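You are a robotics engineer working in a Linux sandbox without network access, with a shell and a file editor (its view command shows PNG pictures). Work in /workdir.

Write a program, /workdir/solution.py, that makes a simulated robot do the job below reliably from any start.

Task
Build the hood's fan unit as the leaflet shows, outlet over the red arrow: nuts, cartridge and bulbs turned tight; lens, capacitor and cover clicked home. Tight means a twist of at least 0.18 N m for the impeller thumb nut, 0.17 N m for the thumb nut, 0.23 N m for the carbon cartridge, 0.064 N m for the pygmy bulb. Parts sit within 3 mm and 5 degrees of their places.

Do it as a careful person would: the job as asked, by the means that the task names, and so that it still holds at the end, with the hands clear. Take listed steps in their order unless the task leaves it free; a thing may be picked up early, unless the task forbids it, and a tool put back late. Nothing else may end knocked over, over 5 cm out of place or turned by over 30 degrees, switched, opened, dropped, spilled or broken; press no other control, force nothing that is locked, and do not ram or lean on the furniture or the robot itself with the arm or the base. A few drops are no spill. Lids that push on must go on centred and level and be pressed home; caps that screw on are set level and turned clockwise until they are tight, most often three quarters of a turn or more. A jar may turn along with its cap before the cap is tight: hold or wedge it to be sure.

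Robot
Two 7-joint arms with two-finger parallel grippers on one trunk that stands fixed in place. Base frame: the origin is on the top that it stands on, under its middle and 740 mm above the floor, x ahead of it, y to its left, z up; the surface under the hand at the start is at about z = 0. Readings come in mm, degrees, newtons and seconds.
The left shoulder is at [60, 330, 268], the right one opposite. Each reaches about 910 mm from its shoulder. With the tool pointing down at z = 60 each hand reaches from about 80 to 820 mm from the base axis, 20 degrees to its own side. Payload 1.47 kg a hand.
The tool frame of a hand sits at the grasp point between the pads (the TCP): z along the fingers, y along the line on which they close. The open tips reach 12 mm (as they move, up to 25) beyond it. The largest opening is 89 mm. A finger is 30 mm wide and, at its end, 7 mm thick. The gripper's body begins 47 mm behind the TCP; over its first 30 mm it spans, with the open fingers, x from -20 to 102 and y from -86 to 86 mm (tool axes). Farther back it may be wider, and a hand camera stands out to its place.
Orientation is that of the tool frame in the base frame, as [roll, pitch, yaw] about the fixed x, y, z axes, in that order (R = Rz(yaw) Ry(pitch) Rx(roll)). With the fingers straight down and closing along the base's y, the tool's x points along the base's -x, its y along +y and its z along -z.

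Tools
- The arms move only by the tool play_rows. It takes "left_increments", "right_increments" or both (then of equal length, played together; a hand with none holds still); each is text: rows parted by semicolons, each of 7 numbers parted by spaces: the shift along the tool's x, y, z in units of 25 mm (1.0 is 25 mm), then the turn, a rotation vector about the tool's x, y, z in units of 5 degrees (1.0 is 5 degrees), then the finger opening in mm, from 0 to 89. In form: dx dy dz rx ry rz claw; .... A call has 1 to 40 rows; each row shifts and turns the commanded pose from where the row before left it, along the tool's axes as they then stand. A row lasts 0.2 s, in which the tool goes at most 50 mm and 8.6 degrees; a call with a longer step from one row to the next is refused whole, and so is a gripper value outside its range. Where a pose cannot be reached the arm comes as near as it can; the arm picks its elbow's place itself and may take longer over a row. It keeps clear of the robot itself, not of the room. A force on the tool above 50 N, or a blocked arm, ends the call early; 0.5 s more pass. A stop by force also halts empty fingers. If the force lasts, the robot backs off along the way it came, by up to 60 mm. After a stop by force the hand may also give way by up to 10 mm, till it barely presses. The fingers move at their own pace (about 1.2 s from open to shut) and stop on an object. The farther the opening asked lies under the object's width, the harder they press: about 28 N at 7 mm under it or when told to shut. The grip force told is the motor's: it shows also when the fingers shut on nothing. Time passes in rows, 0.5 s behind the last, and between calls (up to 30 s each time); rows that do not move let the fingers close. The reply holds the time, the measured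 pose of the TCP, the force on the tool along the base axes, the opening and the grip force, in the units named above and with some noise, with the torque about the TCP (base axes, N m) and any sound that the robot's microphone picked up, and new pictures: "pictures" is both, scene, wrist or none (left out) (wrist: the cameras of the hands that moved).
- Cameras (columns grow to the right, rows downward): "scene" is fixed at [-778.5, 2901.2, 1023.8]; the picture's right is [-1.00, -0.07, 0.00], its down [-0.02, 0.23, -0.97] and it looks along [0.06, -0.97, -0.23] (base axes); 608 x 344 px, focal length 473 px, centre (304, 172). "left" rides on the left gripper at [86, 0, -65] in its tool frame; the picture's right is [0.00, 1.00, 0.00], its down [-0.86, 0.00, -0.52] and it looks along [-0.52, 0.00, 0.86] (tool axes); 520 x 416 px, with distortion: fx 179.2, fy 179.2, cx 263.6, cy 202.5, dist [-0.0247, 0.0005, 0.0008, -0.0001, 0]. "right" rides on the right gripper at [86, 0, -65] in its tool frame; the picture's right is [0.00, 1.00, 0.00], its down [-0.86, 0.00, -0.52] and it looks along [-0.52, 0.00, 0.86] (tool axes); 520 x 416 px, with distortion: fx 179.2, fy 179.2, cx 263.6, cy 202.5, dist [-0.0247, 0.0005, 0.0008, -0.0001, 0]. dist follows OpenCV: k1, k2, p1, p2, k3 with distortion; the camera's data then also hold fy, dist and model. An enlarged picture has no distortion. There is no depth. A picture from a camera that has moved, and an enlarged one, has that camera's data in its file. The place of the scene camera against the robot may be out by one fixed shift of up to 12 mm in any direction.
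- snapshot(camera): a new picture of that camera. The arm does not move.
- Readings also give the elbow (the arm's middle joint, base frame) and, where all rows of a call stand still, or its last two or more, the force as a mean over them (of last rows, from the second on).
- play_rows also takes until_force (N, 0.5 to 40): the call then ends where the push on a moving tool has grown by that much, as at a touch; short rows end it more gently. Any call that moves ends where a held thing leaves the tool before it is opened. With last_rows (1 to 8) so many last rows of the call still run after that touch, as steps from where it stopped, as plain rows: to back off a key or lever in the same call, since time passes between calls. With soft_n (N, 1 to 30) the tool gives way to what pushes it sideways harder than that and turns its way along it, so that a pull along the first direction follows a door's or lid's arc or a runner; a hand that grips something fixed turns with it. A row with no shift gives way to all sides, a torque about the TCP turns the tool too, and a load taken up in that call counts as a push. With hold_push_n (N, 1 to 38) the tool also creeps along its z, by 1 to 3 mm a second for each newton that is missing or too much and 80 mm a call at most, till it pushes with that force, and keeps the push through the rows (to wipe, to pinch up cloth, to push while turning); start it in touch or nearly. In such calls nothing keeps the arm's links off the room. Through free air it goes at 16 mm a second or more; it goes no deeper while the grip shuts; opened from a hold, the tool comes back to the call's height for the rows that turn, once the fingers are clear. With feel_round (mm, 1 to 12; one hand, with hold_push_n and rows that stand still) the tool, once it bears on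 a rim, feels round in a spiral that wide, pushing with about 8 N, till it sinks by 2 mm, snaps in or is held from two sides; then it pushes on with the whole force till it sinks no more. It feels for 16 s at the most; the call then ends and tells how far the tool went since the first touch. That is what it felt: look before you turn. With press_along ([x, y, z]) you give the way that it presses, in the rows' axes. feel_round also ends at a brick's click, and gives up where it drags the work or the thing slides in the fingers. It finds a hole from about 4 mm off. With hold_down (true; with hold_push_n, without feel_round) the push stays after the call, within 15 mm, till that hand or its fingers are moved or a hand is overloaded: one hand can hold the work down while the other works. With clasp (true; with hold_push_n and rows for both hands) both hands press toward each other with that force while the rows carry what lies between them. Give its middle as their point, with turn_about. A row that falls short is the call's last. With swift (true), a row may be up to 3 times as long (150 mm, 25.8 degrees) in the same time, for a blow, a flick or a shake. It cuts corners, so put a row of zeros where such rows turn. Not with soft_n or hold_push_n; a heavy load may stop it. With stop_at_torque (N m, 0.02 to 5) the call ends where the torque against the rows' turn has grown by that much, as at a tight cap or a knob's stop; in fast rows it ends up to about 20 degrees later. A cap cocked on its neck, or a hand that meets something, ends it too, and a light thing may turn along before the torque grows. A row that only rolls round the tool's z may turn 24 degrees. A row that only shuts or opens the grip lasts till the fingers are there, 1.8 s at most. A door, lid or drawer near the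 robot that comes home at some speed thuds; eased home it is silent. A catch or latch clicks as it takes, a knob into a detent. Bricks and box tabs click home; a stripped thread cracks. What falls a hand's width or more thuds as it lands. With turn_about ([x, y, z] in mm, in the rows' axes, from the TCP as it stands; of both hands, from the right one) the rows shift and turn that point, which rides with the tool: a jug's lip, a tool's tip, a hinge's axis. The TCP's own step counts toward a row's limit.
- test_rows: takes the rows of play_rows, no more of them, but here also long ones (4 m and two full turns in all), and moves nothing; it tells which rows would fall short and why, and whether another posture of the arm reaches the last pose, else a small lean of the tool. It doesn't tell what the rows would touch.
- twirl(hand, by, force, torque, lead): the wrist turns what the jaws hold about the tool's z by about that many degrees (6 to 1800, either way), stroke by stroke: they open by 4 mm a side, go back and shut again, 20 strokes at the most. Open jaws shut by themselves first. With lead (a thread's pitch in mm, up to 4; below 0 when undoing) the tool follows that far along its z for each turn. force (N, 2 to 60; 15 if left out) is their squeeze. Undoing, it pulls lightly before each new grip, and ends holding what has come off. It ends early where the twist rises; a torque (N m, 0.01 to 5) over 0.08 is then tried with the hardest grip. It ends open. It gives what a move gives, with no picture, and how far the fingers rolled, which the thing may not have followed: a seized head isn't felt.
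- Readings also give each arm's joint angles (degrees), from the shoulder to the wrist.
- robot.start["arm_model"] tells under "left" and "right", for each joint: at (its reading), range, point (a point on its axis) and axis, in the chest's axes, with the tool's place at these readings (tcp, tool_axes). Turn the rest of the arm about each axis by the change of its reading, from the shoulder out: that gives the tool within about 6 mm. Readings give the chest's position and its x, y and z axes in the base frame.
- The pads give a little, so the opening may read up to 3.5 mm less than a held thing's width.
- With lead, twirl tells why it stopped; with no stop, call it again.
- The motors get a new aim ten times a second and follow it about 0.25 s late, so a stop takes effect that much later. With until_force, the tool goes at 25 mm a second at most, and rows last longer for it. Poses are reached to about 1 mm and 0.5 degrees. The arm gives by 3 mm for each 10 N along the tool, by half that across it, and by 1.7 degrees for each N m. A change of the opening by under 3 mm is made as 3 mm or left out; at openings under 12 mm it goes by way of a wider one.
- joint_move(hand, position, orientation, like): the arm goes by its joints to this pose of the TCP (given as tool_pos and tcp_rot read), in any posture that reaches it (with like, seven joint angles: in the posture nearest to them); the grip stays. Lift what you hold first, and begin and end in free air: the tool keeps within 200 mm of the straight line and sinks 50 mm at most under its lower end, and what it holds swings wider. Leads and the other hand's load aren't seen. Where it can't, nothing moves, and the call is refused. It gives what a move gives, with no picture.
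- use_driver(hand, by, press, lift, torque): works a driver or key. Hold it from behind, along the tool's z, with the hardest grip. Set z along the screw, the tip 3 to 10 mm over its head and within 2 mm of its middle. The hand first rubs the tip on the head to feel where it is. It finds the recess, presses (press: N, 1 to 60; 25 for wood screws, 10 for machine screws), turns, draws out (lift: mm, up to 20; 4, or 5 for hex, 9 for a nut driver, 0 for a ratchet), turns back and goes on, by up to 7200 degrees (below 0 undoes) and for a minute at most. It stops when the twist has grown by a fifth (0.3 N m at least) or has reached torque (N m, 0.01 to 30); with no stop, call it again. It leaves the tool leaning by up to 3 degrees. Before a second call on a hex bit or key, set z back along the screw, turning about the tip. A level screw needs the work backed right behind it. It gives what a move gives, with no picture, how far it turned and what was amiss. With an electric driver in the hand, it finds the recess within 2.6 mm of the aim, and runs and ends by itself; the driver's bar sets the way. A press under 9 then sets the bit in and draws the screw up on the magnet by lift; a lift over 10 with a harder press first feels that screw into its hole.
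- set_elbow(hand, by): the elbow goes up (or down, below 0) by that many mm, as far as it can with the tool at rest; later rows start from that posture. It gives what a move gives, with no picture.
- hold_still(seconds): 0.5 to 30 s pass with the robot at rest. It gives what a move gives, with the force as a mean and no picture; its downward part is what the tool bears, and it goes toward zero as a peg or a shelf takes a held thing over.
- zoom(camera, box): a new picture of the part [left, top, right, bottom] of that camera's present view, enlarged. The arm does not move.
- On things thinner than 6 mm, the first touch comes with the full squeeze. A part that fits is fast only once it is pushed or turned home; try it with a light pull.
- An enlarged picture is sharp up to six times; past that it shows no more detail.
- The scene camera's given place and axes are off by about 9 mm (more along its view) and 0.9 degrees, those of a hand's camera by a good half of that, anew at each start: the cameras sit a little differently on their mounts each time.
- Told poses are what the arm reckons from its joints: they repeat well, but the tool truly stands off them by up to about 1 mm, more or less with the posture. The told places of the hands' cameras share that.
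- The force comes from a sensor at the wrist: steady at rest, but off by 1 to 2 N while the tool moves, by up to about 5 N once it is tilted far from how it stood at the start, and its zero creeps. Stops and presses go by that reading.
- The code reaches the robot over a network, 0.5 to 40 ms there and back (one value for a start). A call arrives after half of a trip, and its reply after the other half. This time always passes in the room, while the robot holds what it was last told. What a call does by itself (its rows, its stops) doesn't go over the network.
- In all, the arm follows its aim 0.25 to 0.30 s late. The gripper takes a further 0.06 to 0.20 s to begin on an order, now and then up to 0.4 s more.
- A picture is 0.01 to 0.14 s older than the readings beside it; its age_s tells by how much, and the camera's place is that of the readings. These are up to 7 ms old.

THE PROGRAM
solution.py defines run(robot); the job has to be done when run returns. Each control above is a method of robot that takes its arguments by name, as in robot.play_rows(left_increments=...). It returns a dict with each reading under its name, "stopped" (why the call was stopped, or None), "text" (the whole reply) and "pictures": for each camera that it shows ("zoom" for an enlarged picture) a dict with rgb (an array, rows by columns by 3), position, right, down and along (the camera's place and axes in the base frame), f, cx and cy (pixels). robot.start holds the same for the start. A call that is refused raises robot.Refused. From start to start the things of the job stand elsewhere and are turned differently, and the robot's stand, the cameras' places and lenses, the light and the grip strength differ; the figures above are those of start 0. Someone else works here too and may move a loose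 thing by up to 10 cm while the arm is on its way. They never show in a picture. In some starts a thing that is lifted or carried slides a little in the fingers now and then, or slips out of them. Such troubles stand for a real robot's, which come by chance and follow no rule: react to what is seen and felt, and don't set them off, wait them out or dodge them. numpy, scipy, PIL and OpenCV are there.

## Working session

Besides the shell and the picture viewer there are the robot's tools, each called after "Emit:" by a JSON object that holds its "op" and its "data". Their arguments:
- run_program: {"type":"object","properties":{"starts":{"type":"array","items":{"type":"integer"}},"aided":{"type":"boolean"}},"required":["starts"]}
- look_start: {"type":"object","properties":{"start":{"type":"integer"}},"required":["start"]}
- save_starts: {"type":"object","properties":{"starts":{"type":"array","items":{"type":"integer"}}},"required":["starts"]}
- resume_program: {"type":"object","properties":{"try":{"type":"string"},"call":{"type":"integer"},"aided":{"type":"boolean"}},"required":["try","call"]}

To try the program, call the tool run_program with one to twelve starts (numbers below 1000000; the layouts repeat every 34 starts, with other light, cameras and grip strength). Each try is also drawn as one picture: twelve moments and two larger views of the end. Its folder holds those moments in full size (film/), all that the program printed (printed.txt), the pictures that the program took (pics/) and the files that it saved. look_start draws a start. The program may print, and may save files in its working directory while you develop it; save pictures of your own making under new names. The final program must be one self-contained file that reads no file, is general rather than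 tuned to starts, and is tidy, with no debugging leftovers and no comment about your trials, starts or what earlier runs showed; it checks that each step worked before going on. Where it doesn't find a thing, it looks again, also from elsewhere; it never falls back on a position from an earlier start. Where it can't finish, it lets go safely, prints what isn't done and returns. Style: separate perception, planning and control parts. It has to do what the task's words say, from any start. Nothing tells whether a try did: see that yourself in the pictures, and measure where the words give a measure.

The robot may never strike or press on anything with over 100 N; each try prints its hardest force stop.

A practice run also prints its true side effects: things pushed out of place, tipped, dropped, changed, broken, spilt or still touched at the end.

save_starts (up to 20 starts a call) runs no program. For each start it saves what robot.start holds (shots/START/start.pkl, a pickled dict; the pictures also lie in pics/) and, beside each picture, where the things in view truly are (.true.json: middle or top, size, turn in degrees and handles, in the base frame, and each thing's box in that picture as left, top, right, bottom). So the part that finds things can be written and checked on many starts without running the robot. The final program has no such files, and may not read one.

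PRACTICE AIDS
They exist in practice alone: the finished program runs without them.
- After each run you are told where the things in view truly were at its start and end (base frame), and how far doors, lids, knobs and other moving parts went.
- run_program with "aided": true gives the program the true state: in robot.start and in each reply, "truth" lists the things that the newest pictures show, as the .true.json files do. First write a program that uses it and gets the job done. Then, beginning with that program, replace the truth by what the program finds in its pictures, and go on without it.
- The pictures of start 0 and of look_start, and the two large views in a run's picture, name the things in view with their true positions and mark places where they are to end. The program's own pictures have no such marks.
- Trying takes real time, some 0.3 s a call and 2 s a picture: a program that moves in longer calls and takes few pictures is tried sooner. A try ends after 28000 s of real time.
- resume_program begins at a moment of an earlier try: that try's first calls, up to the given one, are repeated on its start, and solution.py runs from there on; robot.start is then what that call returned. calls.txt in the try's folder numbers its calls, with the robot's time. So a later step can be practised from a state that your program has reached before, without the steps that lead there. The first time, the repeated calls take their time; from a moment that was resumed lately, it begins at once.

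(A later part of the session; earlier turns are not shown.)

Emit:
{"op": "run_program", "data": {"starts": [34,35,36,37,38,39,40,41,42,43,44,45], "aided": true}}

```text
start 34: the program ran to its end; ended at 69 s after 98 calls; force stops 0; side effects: none; picture: runs/025_start34/film.png
truly, at the start (base frame, mm): fan plate middle [321.0, 269.0, 60.0], turned 1.0 degrees; rubber grommet middle [245.0, 531.0, 5.0], turned 72.0 degrees; rubber grommet middle [222.0, 667.0, 5.0], turned -94.0 degrees; rubber grommet middle [376.0, 815.0, 5.0], turned -57.0 degrees; fan motor middle [322.0, 507.0, 30.0], turned 9.0 degrees; impeller middle [127.0, 575.0, 18.0], turned -86.0 degrees; fan housing middle [524.0, 665.0, 45.0], turned -110.0 degrees; fan guard middle [304.0, 10.0, 11.0], turned -90.0 degrees; impeller thumb nut middle [258.0, 585.0, 14.0], turned -91.0 degrees; thumb nut middle [272.0, -199.0, 9.0], turned 161.0 degrees; carbon cartridge middle [467.0, 43.0, 20.0], turned -88.0 degrees; pygmy bulb middle [538.0, 344.0, 33.0], turned -100.0 degrees; pygmy bulb middle [427.0, 454.0, 13.0], turned 0.0 degrees; lamp lens middle [483.0, -139.0, 25.0], turned -114.0 degrees; capacitor middle [629.0, 2.0, 12.0], turned 85.0 degrees; terminal cover middle [527.0, 212.0, 11.0], turned 155.0 degrees
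truly, at the end (base frame, mm): fan plate middle [321.0, 269.0, 60.0], turned 1.0 degrees; rubber grommet middle [245.0, 531.0, 5.0], turned 72.0 degrees; rubber grommet middle [222.0, 667.0, 5.0], turned -94.0 degrees; rubber grommet middle [376.0, 815.0, 5.0], turned -57.0 degrees; fan motor middle [322.0, 507.0, 30.0], turned 9.0 degrees; impeller middle [127.0, 575.0, 18.0], turned -86.0 degrees; fan housing middle [524.0, 665.0, 45.0], turned -110.0 degrees; fan guard middle [304.0, 10.0, 11.0], turned -90.0 degrees; impeller thumb nut middle [258.0, 585.0, 14.0], turned -91.0 degrees; thumb nut middle [61.0, 82.0, 9.0], turned -131.0 degrees; carbon cartridge middle [467.0, 43.0, 20.0], turned -88.0 degrees; pygmy bulb middle [538.0, 344.0, 33.0], turned -100.0 degrees; pygmy bulb middle [427.0, 454.0, 13.0], turned 0.0 degrees; lamp lens middle [483.0, -139.0, 25.0], turned -114.0 degrees; capacitor middle [629.0, 2.0, 12.0], turned 85.0 degrees; terminal cover middle [527.0, 212.0, 11.0], turned 155.0 degrees
[39] surveyed 26.6
[39] views left 4 [325. 265. 155.]
[67] mount left [-0.74  1.58  3.68] [-0.32  0.41 -0.52] plate [322.89 267.99  -0.01] 1.7 0.91
[67] t 40.6
[70] views right 4 [322.57 268.05 154.99]
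[98] mount right [4.88 0.57 1.2 ] [ 0.07 -0.24  0.09] plate [321.1  269.11   0.09] 0.96 0.9
[98] t 69.0

start 35: the program ran to its end; ended at 67 s after 98 calls; force stops 0; side effects: none; picture: runs/025_start35/film.png
truly, at the start (base frame, mm): fan plate middle [337.0, -220.0, 60.0], turned -91.0 degrees; rubber grommet middle [285.0, 229.0, 5.0], turned 49.0 degrees; rubber grommet middle [191.0, -14.0, 5.0], turned 149.0 degrees; rubber grommet middle [274.0, 281.0, 5.0], turned -23.0 degrees; fan motor middle [328.0, -8.0, 30.0], turned -89.0 degrees; impeller middle [287.0, 136.0, 18.0], turned -83.0 degrees; fan housing middle [474.0, 75.0, 45.0], turned -90.0 degrees; fan guard middle [302.0, -493.0, 11.0], turned -91.0 degrees; thumb nut middle [299.0, -684.0, 9.0], turned -148.0 degrees; carbon cartridge middle [474.0, -468.0, 20.0], turned -163.0 degrees; pygmy bulb middle [524.0, -197.0, 13.0], turned 13.0 degrees; pygmy bulb middle [606.0, 30.0, 13.0], turned 12.0 degrees; lamp lens middle [657.0, -587.0, 25.0], turned -143.0 degrees; capacitor middle [516.0, -349.0, 12.0], turned 64.0 degrees; terminal cover middle [527.0, -274.0, 11.0], turned -105.0 degrees; bulb holder middle [521.0, -120.0, 10.0], turned -90.0 degrees
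truly, at the end (base frame, mm): fan plate middle [337.0, -220.0, 60.0], turned -91.0 degrees; rubber grommet middle [285.0, 229.0, 5.0], turned 49.0 degrees; rubber grommet middle [274.0, 281.0, 5.0], turned -23.0 degrees; fan motor middle [328.0, -8.0, 30.0], turned -89.0 degrees; impeller middle [287.0, 136.0, 18.0], turned -83.0 degrees; fan housing middle [474.0, 75.0, 45.0], turned -90.0 degrees; fan guard middle [302.0, -493.0, 11.0], turned -91.0 degrees; impeller thumb nut middle [98.0, 10.0, 14.0], turned -136.0 degrees; carbon cartridge middle [474.0, -468.0, 20.0], turned -163.0 degrees; pygmy bulb middle [524.0, -197.0, 13.0], turned 13.0 degrees; pygmy bulb middle [606.0, 30.0, 13.0], turned 12.0 degrees; lamp lens middle [657.0, -587.0, 25.0], turned -143.0 degrees; capacitor middle [516.0, -349.0, 12.0], turned 64.0 degrees; terminal cover middle [527.0, -274.0, 11.0], turned -105.0 degrees; bulb holder middle [521.0, -120.0, 10.0], turned -90.0 degrees; leaflet middle [673.0, -230.0, 133.0], turned -90.0 degrees
[39] surveyed 26.9
[39] views left 4 [ 341. -224.  155.]
[67] mount left [-1.17  2.54 -8.93] [-0.06 -0.13 -0.17] plate [ 335.75 -220.11   -0.06] -90.78 0.91
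[67] t 42.0
[70] views right 4 [ 335.87 -220.07  154.94]
[98] mount right [1.21 4.46 2.67] [0.21 0.25 0.16] plate [ 336.51 -220.1    -0.04] -90.54 0.86
[98] t 66.4

start 36: the program ran to its end; ended at 65 s after 98 calls; force stops 0; side effects: none; picture: runs/025_start36/film.png
truly, at the start (base frame, mm): fan plate middle [344.0, -210.0, 60.0], turned -90.0 degrees; rubber grommet middle [165.0, -243.0, 5.0], turned -74.0 degrees; rubber grommet middle [347.0, 280.0, 5.0], turned -169.0 degrees; rubber grommet middle [96.0, -57.0, 5.0], turned -60.0 degrees; fan motor middle [289.0, 4.0, 30.0], turned -101.0 degrees; impeller middle [293.0, 135.0, 18.0], turned -3.0 degrees; fan housing middle [554.0, 114.0, 45.0], turned 172.0 degrees; fan guard middle [207.0, -456.0, 11.0], turned 0.0 degrees; impeller thumb nut middle [176.0, 246.0, 14.0], turned 28.0 degrees; thumb nut middle [353.0, -527.0, 9.0], turned -20.0 degrees; thumb nut middle [361.0, -605.0, 9.0], turned 79.0 degrees; carbon cartridge middle [449.0, -462.0, 20.0], turned -92.0 degrees; pygmy bulb middle [392.0, 18.0, 13.0], turned -9.0 degrees; pygmy bulb middle [506.0, -26.0, 13.0], turned -2.0 degrees; lamp lens middle [652.0, -561.0, 25.0], turned 138.0 degrees; capacitor middle [520.0, -361.0, 12.0], turned -147.0 degrees
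truly, at the end (base frame, mm): fan plate middle [344.0, -210.0, 60.0], turned -90.0 degrees; rubber grommet middle [165.0, -243.0, 5.0], turned -74.0 degrees; rubber grommet middle [347.0, 280.0, 5.0], turned -169.0 degrees; rubber grommet middle [96.0, -57.0, 5.0], turned -60.0 degrees; fan motor middle [289.0, 4.0, 30.0], turned -101.0 degrees; impeller middle [293.0, 135.0, 18.0], turned -3.0 degrees; fan housing middle [554.0, 114.0, 45.0], turned 172.0 degrees; fan guard middle [207.0, -456.0, 11.0], turned 0.0 degrees; impeller thumb nut middle [176.0, 246.0, 14.0], turned 28.0 degrees; thumb nut middle [353.0, -527.0, 9.0], turned -20.0 degrees; thumb nut middle [361.0, -605.0, 9.0], turned 79.0 degrees; carbon cartridge middle [449.0, -462.0, 20.0], turned -92.0 degrees; pygmy bulb middle [392.0, 18.0, 13.0], turned -9.0 degrees; pygmy bulb middle [506.0, -26.0, 13.0], turned -2.0 degrees; lamp lens middle [652.0, -561.0, 25.0], turned 138.0 degrees; capacitor middle [520.0, -361.0, 12.0], turned -147.0 degrees
[39] surveyed 25.9
[39] views left 4 [ 348. -214.  155.]
[67] mount left [-0.61  1.41  5.38] [-0.02  0.15 -0.61] plate [ 344.77 -210.55    0.01] -89.87 0.87
[67] t 40.4
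[70] views right 4 [ 344.55 -210.47  155.01]
[98] mount right [ 0.48  4.62 -6.18] [ 0.32 -0.19 -0.26] plate [ 343.84 -209.64   -0.02] -89.35 0.93
[98] t 65.3

start 37: the program ran to its end; ended at 57 s after 83 calls; force stops 0; side effects: none; picture: runs/025_start37/film.png
truly, at the start (base frame, mm): fan plate middle [344.0, 290.0, 60.0], turned -90.0 degrees; rubber grommet middle [360.0, 803.0, 5.0], turned -62.0 degrees; rubber grommet middle [296.0, 499.0, 5.0], turned -144.0 degrees; rubber grommet middle [287.0, 768.0, 5.0], turned -133.0 degrees; fan motor middle [39.0, 461.0, 30.0], turned 103.0 degrees; impeller middle [115.0, 688.0, 18.0], turned -175.0 degrees; fan housing middle [542.0, 702.0, 45.0], turned -6.0 degrees; fan guard middle [252.0, -22.0, 11.0], turned -155.0 degrees; impeller thumb nut middle [370.0, 484.0, 14.0], turned 132.0 degrees; thumb nut middle [412.0, -94.0, 9.0], turned -117.0 degrees; carbon cartridge middle [461.0, 59.0, 20.0], turned -87.0 degrees; pygmy bulb middle [309.0, 596.0, 13.0], turned 115.0 degrees; pygmy bulb middle [519.0, 412.0, 33.0], turned -82.0 degrees; lamp lens middle [591.0, -84.0, 25.0], turned 85.0 degrees; capacitor middle [503.0, 181.0, 12.0], turned 15.0 degrees; terminal cover middle [521.0, 270.0, 11.0], turned -88.0 degrees
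truly, at the end (base frame, mm): fan plate middle [344.0, 290.0, 60.0], turned -90.0 degrees; rubber grommet middle [360.0, 803.0, 5.0], turned -62.0 degrees; rubber grommet middle [296.0, 499.0, 5.0], turned -144.0 degrees; rubber grommet middle [287.0, 768.0, 5.0], turned -133.0 degrees; fan motor middle [39.0, 461.0, 30.0], turned 103.0 degrees; impeller middle [115.0, 688.0, 18.0], turned -175.0 degrees; fan housing middle [542.0, 702.0, 45.0], turned -6.0 degrees; fan guard middle [252.0, -22.0, 11.0], turned -155.0 degrees; impeller thumb nut middle [370.0, 484.0, 14.0], turned 132.0 degrees; thumb nut middle [412.0, -94.0, 9.0], turned -117.0 degrees; carbon cartridge middle [461.0, 59.0, 20.0], turned -87.0 degrees; pygmy bulb middle [309.0, 596.0, 13.0], turned 115.0 degrees; pygmy bulb middle [519.0, 412.0, 33.0], turned -82.0 degrees; lamp lens middle [591.0, -84.0, 25.0], turned 85.0 degrees; capacitor middle [503.0, 181.0, 12.0], turned 15.0 degrees; terminal cover middle [521.0, 270.0, 11.0], turned -88.0 degrees
[39] surveyed 26.2
[39] views left 4 [348. 286. 155.]
[67] mount left [-0.43  3.36  0.43] [ 0.27 -0.41 -0.39] plate [342.83 290.09  -0.04] -89.67 0.92
[67] t 39.8
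[70] views right 4 [252.91 289.49 155.  ]
[81] no glide False
[82] no glide False
[83] no glide False
[83] mount right [  1.37   4.07 -10.2 ] [-0.52  0.08 -0.15] plate [344.99 289.15  -0.15] -90.23 0.91
[83] t 56.2

start 38: the program ran to its end; ended at 69 s after 98 calls; force stops 0; side effects: none; picture: runs/025_start38/film.png
truly, at the start (base frame, mm): fan plate middle [350.0, -123.0, 60.0], turned -91.0 degrees; rubber grommet middle [211.0, 298.0, 5.0], turned 63.0 degrees; rubber grommet middle [406.0, 66.0, 5.0], turned -173.0 degrees; rubber grommet middle [391.0, 115.0, 5.0], turned 105.0 degrees; fan motor middle [57.0, 215.0, 30.0], turned 88.0 degrees; impeller middle [171.0, 131.0, 18.0], turned 86.0 degrees; fan housing middle [548.0, 312.0, 45.0], turned 131.0 degrees; fan guard middle [248.0, -417.0, 11.0], turned -113.0 degrees; impeller thumb nut middle [225.0, 246.0, 14.0], turned 142.0 degrees; thumb nut middle [97.0, -91.0, 9.0], turned 52.0 degrees; thumb nut middle [302.0, -602.0, 9.0], turned 46.0 degrees; carbon cartridge middle [484.0, -355.0, 20.0], turned -90.0 degrees; pygmy bulb middle [528.0, 48.0, 33.0], turned -88.0 degrees; pygmy bulb middle [530.0, -8.0, 33.0], turned -88.0 degrees; lamp lens middle [518.0, -520.0, 25.0], turned -141.0 degrees; capacitor middle [517.0, -238.0, 12.0], turned -100.0 degrees
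truly, at the end (base frame, mm): fan plate middle [350.0, -123.0, 60.0], turned -91.0 degrees; rubber grommet middle [211.0, 298.0, 5.0], turned 63.0 degrees; rubber grommet middle [406.0, 66.0, 5.0], turned -173.0 degrees; rubber grommet middle [391.0, 115.0, 5.0], turned 105.0 degrees; fan motor middle [57.0, 215.0, 30.0], turned 88.0 degrees; impeller middle [171.0, 131.0, 18.0], turned 86.0 degrees; fan housing middle [548.0, 312.0, 45.0], turned 131.0 degrees; fan guard middle [248.0, -417.0, 11.0], turned -113.0 degrees; impeller thumb nut middle [225.0, 246.0, 14.0], turned 142.0 degrees; thumb nut middle [97.0, -91.0, 9.0], turned 52.0 degrees; thumb nut middle [302.0, -602.0, 9.0], turned 46.0 degrees; carbon cartridge middle [484.0, -355.0, 20.0], turned -90.0 degrees; pygmy bulb middle [528.0, 48.0, 33.0], turned -88.0 degrees; pygmy bulb middle [530.0, -8.0, 33.0], turned -88.0 degrees; lamp lens middle [518.0, -520.0, 25.0], turned -141.0 degrees; capacitor middle [517.0, -238.0, 12.0], turned -100.0 degrees
[39] surveyed 28.8
[39] views left 4 [ 354. -127.  155.]
[67] mount left [-0.51 -1.61  0.71] [ 0.47  0.87 -0.27] plate [ 349.83 -122.58    0.03] -89.9 0.9
[67] t 44.1
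[70] views right 4 [ 350.14 -122.74  155.03]
[98] mount right [  0.54   2.19 -11.97] [0.29 0.13 0.03] plate [ 349.95 -123.86   -0.11] -90.81 0.92
[98] t 68.4

start 39: the program ran to its end; ended at 68 s after 98 calls; force stops 0; side effects: none; picture: runs/025_start39/film.png
truly, at the start (base frame, mm): fan plate middle [328.0, -5.0, 60.0], turned -93.0 degrees; rubber grommet middle [163.0, -115.0, 5.0], turned -120.0 degrees; rubber grommet middle [112.0, 90.0, 5.0], turned 89.0 degrees; rubber grommet middle [217.0, 209.0, 5.0], turned -172.0 degrees; fan motor middle [323.0, 215.0, 30.0], turned -90.0 degrees; impeller middle [253.0, 376.0, 18.0], turned -77.0 degrees; fan housing middle [512.0, 418.0, 45.0], turned 7.0 degrees; fan guard middle [287.0, -313.0, 11.0], turned -99.0 degrees; impeller thumb nut middle [137.0, 154.0, 14.0], turned 7.0 degrees; thumb nut middle [151.0, -446.0, 9.0], turned 66.0 degrees; thumb nut middle [441.0, -509.0, 9.0], turned -5.0 degrees; carbon cartridge middle [479.0, -274.0, 20.0], turned -167.0 degrees; pygmy bulb middle [508.0, 266.0, 13.0], turned -137.0 degrees; pygmy bulb middle [516.0, 108.0, 33.0], turned -89.0 degrees; lamp lens middle [502.0, -392.0, 38.0], turned -92.0 degrees; capacitor middle [521.0, -107.0, 12.0], turned 49.0 degrees
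truly, at the end (base frame, mm): fan plate middle [328.0, -5.0, 60.0], turned -93.0 degrees; rubber grommet middle [163.0, -115.0, 5.0], turned -120.0 degrees; rubber grommet middle [112.0, 90.0, 5.0], turned 89.0 degrees; rubber grommet middle [217.0, 209.0, 5.0], turned -172.0 degrees; fan motor middle [323.0, 215.0, 30.0], turned -90.0 degrees; impeller middle [253.0, 376.0, 18.0], turned -77.0 degrees; fan housing middle [512.0, 418.0, 45.0], turned 7.0 degrees; fan guard middle [287.0, -313.0, 11.0], turned -99.0 degrees; impeller thumb nut middle [137.0, 154.0, 14.0], turned 7.0 degrees; thumb nut middle [441.0, -509.0, 9.0], turned -5.0 degrees; carbon cartridge middle [479.0, -274.0, 20.0], turned -167.0 degrees; pygmy bulb middle [508.0, 266.0, 13.0], turned -137.0 degrees; pygmy bulb middle [516.0, 108.0, 33.0], turned -89.0 degrees; lamp lens middle [502.0, -392.0, 38.0], turned -92.0 degrees; capacitor middle [521.0, -107.0, 12.0], turned 49.0 degrees; terminal cover middle [540.0, 36.0, 11.0], turned -92.0 degrees
[39] surveyed 27.1
[39] views left 4 [332.  -9. 155.]
[67] mount left [-6.61 -1.58  2.51] [-0.32 -0.01 -0.08] plate [326.37  -4.89  -0.05] -93.34 0.91
[67] t 41.5
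[70] views right 4 [326.58  -4.72 154.95]
[98] mount right [-5.59 -0.12 -2.8 ] [0.15 0.15 0.83] plate [327.29  -6.81   0.04] -93.93 0.87
[98] t 68.1

start 40: the program ran to its end; ended at 64 s after 98 calls; force stops 0; side effects: none; picture: runs/025_start40/film.png
truly, at the start (base frame, mm): fan plate middle [344.0, -110.0, 60.0], turned -90.0 degrees; rubber grommet middle [170.0, 33.0, 5.0], turned -51.0 degrees; rubber grommet middle [287.0, 184.0, 5.0], turned 42.0 degrees; rubber grommet middle [187.0, -239.0, 5.0], turned -112.0 degrees; fan motor middle [73.0, 108.0, 30.0], turned -84.0 degrees; impeller middle [261.0, 357.0, 18.0], turned 124.0 degrees; fan housing middle [481.0, 213.0, 45.0], turned -175.0 degrees; fan guard middle [283.0, -417.0, 11.0], turned -88.0 degrees; impeller thumb nut middle [415.0, 392.0, 14.0], turned 53.0 degrees; thumb nut middle [155.0, -339.0, 9.0], turned -21.0 degrees; carbon cartridge middle [462.0, -386.0, 20.0], turned -92.0 degrees; pygmy bulb middle [308.0, 81.0, 13.0], turned 129.0 degrees; pygmy bulb middle [529.0, -29.0, 33.0], turned -93.0 degrees; lamp lens middle [485.0, -569.0, 25.0], turned -78.0 degrees; capacitor middle [533.0, -232.0, 12.0], turned -39.0 degrees; terminal cover middle [529.0, -124.0, 11.0], turned 39.0 degrees
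truly, at the end (base frame, mm): fan plate middle [344.0, -110.0, 60.0], turned -90.0 degrees; rubber grommet middle [170.0, 33.0, 5.0], turned -51.0 degrees; rubber grommet middle [287.0, 184.0, 5.0], turned 42.0 degrees; rubber grommet middle [187.0, -239.0, 5.0], turned -112.0 degrees; fan motor middle [73.0, 108.0, 30.0], turned -84.0 degrees; impeller middle [261.0, 357.0, 18.0], turned 124.0 degrees; fan housing middle [481.0, 213.0, 45.0], turned -175.0 degrees; fan guard middle [283.0, -417.0, 11.0], turned -88.0 degrees; impeller thumb nut middle [415.0, 392.0, 14.0], turned 53.0 degrees; thumb nut middle [155.0, -339.0, 9.0], turned -21.0 degrees; carbon cartridge middle [462.0, -386.0, 20.0], turned -92.0 degrees; pygmy bulb middle [308.0, 81.0, 13.0], turned 129.0 degrees; pygmy bulb middle [529.0, -29.0, 33.0], turned -93.0 degrees; lamp lens middle [485.0, -569.0, 25.0], turned -78.0 degrees; capacitor middle [533.0, -232.0, 12.0], turned -39.0 degrees; terminal cover middle [529.0, -124.0, 11.0], turned 39.0 degrees
[39] surveyed 26.3
[39] views left 4 [ 348. -114.  155.]
[67] mount left [  3.5    1.77 -11.73] [ 0.08  0.1  -0.03] plate [ 344.37 -109.08   -0.2 ] -90.19 0.92
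[67] t 40.5
[70] views right 4 [ 344.22 -109.1   154.8 ]
[98] mount right [-0.29  2.62 -1.09] [ 0.08  0.22 -0.45] plate [ 344.62 -110.06   -0.21] -89.6 0.89
[98] t 64.0

start 41: the program ran to its end; ended at 69 s after 98 calls; force stops 0; side effects: none; picture: runs/025_start41/film.png
truly, at the start (base frame, mm): fan plate middle [339.0, -117.0, 60.0], turned -89.0 degrees; rubber grommet middle [265.0, 105.0, 5.0], turned -70.0 degrees; rubber grommet middle [348.0, 193.0, 5.0], turned -121.0 degrees; rubber grommet middle [263.0, 153.0, 5.0], turned -160.0 degrees; fan motor middle [112.0, 151.0, 30.0], turned -13.0 degrees; impeller middle [234.0, 332.0, 18.0], turned -84.0 degrees; fan housing middle [464.0, 155.0, 45.0], turned -91.0 degrees; fan guard middle [259.0, -392.0, 11.0], turned -176.0 degrees; impeller thumb nut middle [441.0, 384.0, 14.0], turned 29.0 degrees; thumb nut middle [230.0, -550.0, 9.0], turned -117.0 degrees; carbon cartridge middle [483.0, -353.0, 20.0], turned -91.0 degrees; pygmy bulb middle [533.0, 12.0, 33.0], turned -98.0 degrees; pygmy bulb middle [525.0, -43.0, 33.0], turned -98.0 degrees; lamp lens middle [483.0, -496.0, 25.0], turned 65.0 degrees; capacitor middle [527.0, -230.0, 12.0], turned -78.0 degrees; terminal cover middle [527.0, -127.0, 11.0], turned 115.0 degrees
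truly, at the end (base frame, mm): fan plate middle [339.0, -117.0, 60.0], turned -89.0 degrees; rubber grommet middle [265.0, 105.0, 5.0], turned -70.0 degrees; rubber grommet middle [348.0, 193.0, 5.0], turned -121.0 degrees; rubber grommet middle [263.0, 153.0, 5.0], turned -160.0 degrees; fan motor middle [112.0, 151.0, 30.0], turned -13.0 degrees; impeller middle [234.0, 332.0, 18.0], turned -84.0 degrees; fan housing middle [464.0, 155.0, 45.0], turned -91.0 degrees; fan guard middle [259.0, -392.0, 11.0], turned -176.0 degrees; impeller thumb nut middle [441.0, 384.0, 14.0], turned 29.0 degrees; thumb nut middle [230.0, -550.0, 9.0], turned -117.0 degrees; carbon cartridge middle [483.0, -353.0, 20.0], turned -91.0 degrees; pygmy bulb middle [533.0, 12.0, 33.0], turned -98.0 degrees; pygmy bulb middle [525.0, -43.0, 33.0], turned -98.0 degrees; lamp lens middle [483.0, -496.0, 25.0], turned 65.0 degrees; capacitor middle [527.0, -230.0, 12.0], turned -78.0 degrees; terminal cover middle [527.0, -127.0, 11.0], turned 115.0 degrees
[39] surveyed 29.8
[39] views left 4 [ 343. -121.  155.]
[67] mount left [-3.56 -1.12 -0.58] [-0.17 -0.05 -0.9 ] plate [ 338.74 -116.48    0.09] -89.6 0.91
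[67] t 45.0
[70] views right 4 [ 338.65 -116.48  155.09]
[98] mount right [ 0.88  2.84 -1.37] [-0.28 -0.28 -0.19] plate [ 339.06 -117.91    0.07] -89.05 0.91
[98] t 68.8

start 42: the program ran to its end; ended at 65 s after 98 calls; force stops 0; side effects: none; picture: runs/025_start42/film.png
truly, at the start (base frame, mm): fan plate middle [305.0, -125.0, 60.0], turned -83.0 degrees; rubber grommet middle [248.0, 89.0, 5.0], turned -14.0 degrees; rubber grommet middle [363.0, 80.0, 5.0], turned -54.0 degrees; fan motor middle [441.0, 364.0, 30.0], turned -63.0 degrees; impeller middle [263.0, 235.0, 18.0], turned -92.0 degrees; fan housing middle [506.0, 189.0, 45.0], turned -92.0 degrees; fan guard middle [264.0, -459.0, 11.0], turned 6.0 degrees; impeller thumb nut middle [149.0, 254.0, 14.0], turned -148.0 degrees; thumb nut middle [366.0, -600.0, 9.0], turned -13.0 degrees; thumb nut middle [523.0, -572.0, 9.0], turned -23.0 degrees; carbon cartridge middle [456.0, -382.0, 20.0], turned 8.0 degrees; pygmy bulb middle [307.0, 91.0, 13.0], turned 83.0 degrees; pygmy bulb middle [163.0, 95.0, 13.0], turned 94.0 degrees; lamp lens middle [503.0, -492.0, 38.0], turned -88.0 degrees; capacitor middle [496.0, -209.0, 12.0], turned -174.0 degrees; terminal cover middle [508.0, -124.0, 11.0], turned -79.0 degrees
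truly, at the end (base frame, mm): fan plate middle [305.0, -125.0, 60.0], turned -83.0 degrees; rubber grommet middle [248.0, 89.0, 5.0], turned -14.0 degrees; rubber grommet middle [363.0, 80.0, 5.0], turned -54.0 degrees; fan motor middle [441.0, 364.0, 30.0], turned -63.0 degrees; impeller middle [263.0, 235.0, 18.0], turned -92.0 degrees; fan housing middle [506.0, 189.0, 45.0], turned -92.0 degrees; fan guard middle [264.0, -459.0, 11.0], turned 6.0 degrees; impeller thumb nut middle [149.0, 254.0, 14.0], turned -148.0 degrees; thumb nut middle [523.0, -572.0, 9.0], turned -23.0 degrees; carbon cartridge middle [456.0, -382.0, 20.0], turned 8.0 degrees; pygmy bulb middle [307.0, 91.0, 13.0], turned 83.0 degrees; pygmy bulb middle [163.0, 95.0, 13.0], turned 94.0 degrees; lamp lens middle [503.0, -492.0, 38.0], turned -88.0 degrees; capacitor middle [496.0, -209.0, 12.0], turned -174.0 degrees; terminal cover middle [508.0, -124.0, 11.0], turned -79.0 degrees; bulb holder middle [521.0, -20.0, 10.0], turned -90.0 degrees
[39] surveyed 28.5
[39] views left 4 [ 309. -129.  155.]
[67] mount left [-0.15 -1.14 -4.38] [-0.02  0.42 -0.15] plate [ 305.57 -125.08   -0.13] -83.53 0.92
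[67] t 42.6
[70] views right 4 [ 305.62 -125.05  154.87]
[98] mount right [ 1.34 -0.09  2.56] [-0.21  0.5   0.05] plate [ 305.33 -125.21   -0.25] -83.79 0.9
[98] t 65.4

start 43: the program ran to its end; ended at 71 s after 98 calls; force stops 0; side effects: none; picture: runs/025_start43/film.png
truly, at the start (base frame, mm): fan plate middle [344.0, -110.0, 60.0], turned -90.0 degrees; rubber grommet middle [88.0, -35.0, 5.0], turned -100.0 degrees; rubber grommet middle [159.0, -19.0, 5.0], turned 99.0 degrees; rubber grommet middle [166.0, -154.0, 5.0], turned -11.0 degrees; fan motor middle [262.0, 126.0, 30.0], turned -117.0 degrees; impeller middle [236.0, 355.0, 18.0], turned -3.0 degrees; fan housing middle [469.0, 198.0, 45.0], turned -89.0 degrees; fan guard middle [282.0, -389.0, 11.0], turned -86.0 degrees; impeller thumb nut middle [158.0, 180.0, 14.0], turned -9.0 degrees; thumb nut middle [102.0, -212.0, 9.0], turned -62.0 degrees; thumb nut middle [256.0, -611.0, 9.0], turned -130.0 degrees; carbon cartridge middle [467.0, -347.0, 20.0], turned -89.0 degrees; pygmy bulb middle [464.0, 381.0, 13.0], turned -25.0 degrees; pygmy bulb middle [620.0, 136.0, 13.0], turned -7.0 degrees; lamp lens middle [503.0, -476.0, 25.0], turned -95.0 degrees; capacitor middle [512.0, -243.0, 12.0], turned 7.0 degrees
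truly, at the end (base frame, mm): fan plate middle [344.0, -110.0, 60.0], turned -90.0 degrees; rubber grommet middle [88.0, -35.0, 5.0], turned -100.0 degrees; rubber grommet middle [159.0, -19.0, 5.0], turned 99.0 degrees; rubber grommet middle [166.0, -154.0, 5.0], turned -11.0 degrees; fan motor middle [262.0, 126.0, 30.0], turned -117.0 degrees; impeller middle [236.0, 355.0, 18.0], turned -3.0 degrees; fan housing middle [469.0, 198.0, 45.0], turned -89.0 degrees; fan guard middle [282.0, -389.0, 11.0], turned -86.0 degrees; impeller thumb nut middle [158.0, 180.0, 14.0], turned -9.0 degrees; thumb nut middle [102.0, -212.0, 9.0], turned -62.0 degrees; carbon cartridge middle [467.0, -347.0, 20.0], turned -89.0 degrees; pygmy bulb middle [464.0, 381.0, 13.0], turned -25.0 degrees; pygmy bulb middle [620.0, 136.0, 13.0], turned -7.0 degrees; lamp lens middle [503.0, -476.0, 25.0], turned -95.0 degrees; capacitor middle [512.0, -243.0, 12.0], turned 7.0 degrees; terminal cover middle [520.0, -179.0, 11.0], turned -29.0 degrees
[39] surveyed 30.7
[39] views left 4 [ 348. -114.  155.]
[67] mount left [ 0.44 -1.69  3.52] [-0.04 -0.28  0.25] plate [ 345.28 -110.55    0.08] -90.5 0.89
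[67] t 45.8
[70] views right 4 [ 345.02 -110.71  155.08]
[98] mount right [-2.28  0.38  0.8 ] [-0.   -0.05 -0.11] plate [ 344.01 -109.69    0.1 ] -89.84 0.9
[98] t 70.8

start 44: the program ran to its end; ended at 69 s after 98 calls; force stops 0; side effects: none; picture: runs/025_start44/film.png
truly, at the start (base frame, mm): fan plate middle [301.0, 19.0, 60.0], turned -95.0 degrees; rubber grommet middle [247.0, 335.0, 5.0], turned 12.0 degrees; rubber grommet middle [103.0, 424.0, 5.0], turned -173.0 degrees; rubber grommet middle [171.0, 296.0, 5.0], turned 31.0 degrees; fan motor middle [347.0, 257.0, 30.0], turned -68.0 degrees; impeller middle [321.0, 471.0, 18.0], turned -100.0 degrees; fan housing middle [573.0, 380.0, 45.0], turned -118.0 degrees; fan guard middle [302.0, -296.0, 11.0], turned -98.0 degrees; impeller thumb nut middle [79.0, 206.0, 14.0], turned -47.0 degrees; thumb nut middle [116.0, -207.0, 9.0], turned -94.0 degrees; thumb nut middle [256.0, -470.0, 9.0], turned -116.0 degrees; carbon cartridge middle [482.0, -252.0, 20.0], turned -94.0 degrees; pygmy bulb middle [492.0, 191.0, 13.0], turned 97.0 degrees; pygmy bulb middle [560.0, 46.0, 13.0], turned -72.0 degrees; lamp lens middle [604.0, -400.0, 25.0], turned -62.0 degrees; capacitor middle [466.0, -355.0, 12.0], turned 0.0 degrees
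truly, at the end (base frame, mm): fan plate middle [301.0, 19.0, 60.0], turned -95.0 degrees; rubber grommet middle [247.0, 335.0, 5.0], turned 12.0 degrees; rubber grommet middle [103.0, 424.0, 5.0], turned -173.0 degrees; rubber grommet middle [171.0, 296.0, 5.0], turned 31.0 degrees; fan motor middle [347.0, 257.0, 30.0], turned -68.0 degrees; impeller middle [321.0, 471.0, 18.0], turned -100.0 degrees; fan housing middle [573.0, 380.0, 45.0], turned -118.0 degrees; fan guard middle [302.0, -296.0, 11.0], turned -98.0 degrees; impeller thumb nut middle [79.0, 206.0, 14.0], turned -47.0 degrees; thumb nut middle [116.0, -207.0, 9.0], turned -94.0 degrees; carbon cartridge middle [482.0, -252.0, 20.0], turned -94.0 degrees; pygmy bulb middle [492.0, 191.0, 13.0], turned 97.0 degrees; pygmy bulb middle [560.0, 46.0, 13.0], turned -72.0 degrees; lamp lens middle [604.0, -400.0, 25.0], turned -62.0 degrees; capacitor middle [466.0, -355.0, 12.0], turned 0.0 degrees; terminal cover middle [499.0, -73.0, 11.0], turned -119.0 degrees
[39] surveyed 27.3
[39] views left 4 [305.  15. 155.]
[67] mount left [ -3.59   2.81 -11.55] [ 0.45 -0.18 -0.13] plate [300.98  19.52  -0.08] -94.57 0.94
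[67] t 42.4
[70] views right 4 [301.1   19.39 154.92]
[98] mount right [ 0.13 -1.55  6.4 ] [0.68 0.06 0.08] plate [300.19  19.22  -0.04] -94.86 0.88
[98] t 68.5

start 45: the program ran to its end; ended at 67 s after 98 calls; force stops 0; side effects: none; picture: runs/025_start45/film.png
truly, at the start (base frame, mm): fan plate middle [323.0, -228.0, 60.0], turned -95.0 degrees; rubber grommet middle [287.0, 164.0, 5.0], turned 7.0 degrees; fan motor middle [289.0, 49.0, 30.0], turned -91.0 degrees; impeller middle [377.0, 182.0, 18.0], turned -88.0 degrees; fan housing middle [556.0, 134.0, 45.0], turned -97.0 degrees; fan guard middle [142.0, -556.0, 11.0], turned -52.0 degrees; impeller thumb nut middle [513.0, 275.0, 14.0], turned 58.0 degrees; thumb nut middle [497.0, -695.0, 9.0], turned 90.0 degrees; thumb nut middle [425.0, -714.0, 9.0], turned -73.0 degrees; carbon cartridge middle [410.0, -481.0, 20.0], turned 179.0 degrees; pygmy bulb middle [420.0, 28.0, 13.0], turned 104.0 degrees; pygmy bulb middle [523.0, -207.0, 13.0], turned -69.0 degrees; lamp lens middle [380.0, -616.0, 25.0], turned 90.0 degrees; capacitor middle [546.0, -526.0, 12.0], turned 11.0 degrees; terminal cover middle [363.0, 14.0, 11.0], turned 84.0 degrees; bulb holder middle [521.0, -130.0, 10.0], turned -70.0 degrees
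truly, at the end (base frame, mm): fan plate middle [323.0, -228.0, 60.0], turned -95.0 degrees; rubber grommet middle [125.0, -171.0, 5.0], turned 25.0 degrees; rubber grommet middle [287.0, 164.0, 5.0], turned 7.0 degrees; fan motor middle [289.0, 49.0, 30.0], turned -91.0 degrees; impeller middle [377.0, 182.0, 18.0], turned -88.0 degrees; fan housing middle [556.0, 134.0, 45.0], turned -97.0 degrees; fan guard middle [142.0, -556.0, 11.0], turned -52.0 degrees; impeller thumb nut middle [513.0, 275.0, 14.0], turned 58.0 degrees; carbon cartridge middle [410.0, -481.0, 20.0], turned 179.0 degrees; pygmy bulb middle [420.0, 28.0, 13.0], turned 104.0 degrees; pygmy bulb middle [523.0, -207.0, 13.0], turned -69.0 degrees; lamp lens middle [380.0, -616.0, 25.0], turned 90.0 degrees; capacitor middle [546.0, -526.0, 12.0], turned 11.0 degrees; terminal cover middle [363.0, 14.0, 11.0], turned 84.0 degrees; bulb holder middle [521.0, -130.0, 10.0], turned -70.0 degrees; leaflet middle [673.0, -230.0, 133.0], turned -90.0 degrees
[39] surveyed 27.6
[39] views left 4 [ 327. -232.  155.]
[67] mount left [ 0.87 -0.39 -4.93] [-0.27  0.19  0.03] plate [ 322.08 -227.58   -0.03] -94.21 0.92
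[67] t 42.3
[70] views right 4 [ 322.22 -227.63  154.97]
[98] mount right [-0.61 -1.57  3.94] [-0.12  0.33  0.06] plate [ 322.84 -228.55   -0.02] -94.89 0.91
[98] t 67.3
```

```bash
cd /workdir; ls runs | tail -13
```

```text
024_start16
025_start34
025_start35
025_start36
025_start37
025_start38
025_start39
025_start40
025_start41
025_start42
025_start43
025_start44
025_start45
```

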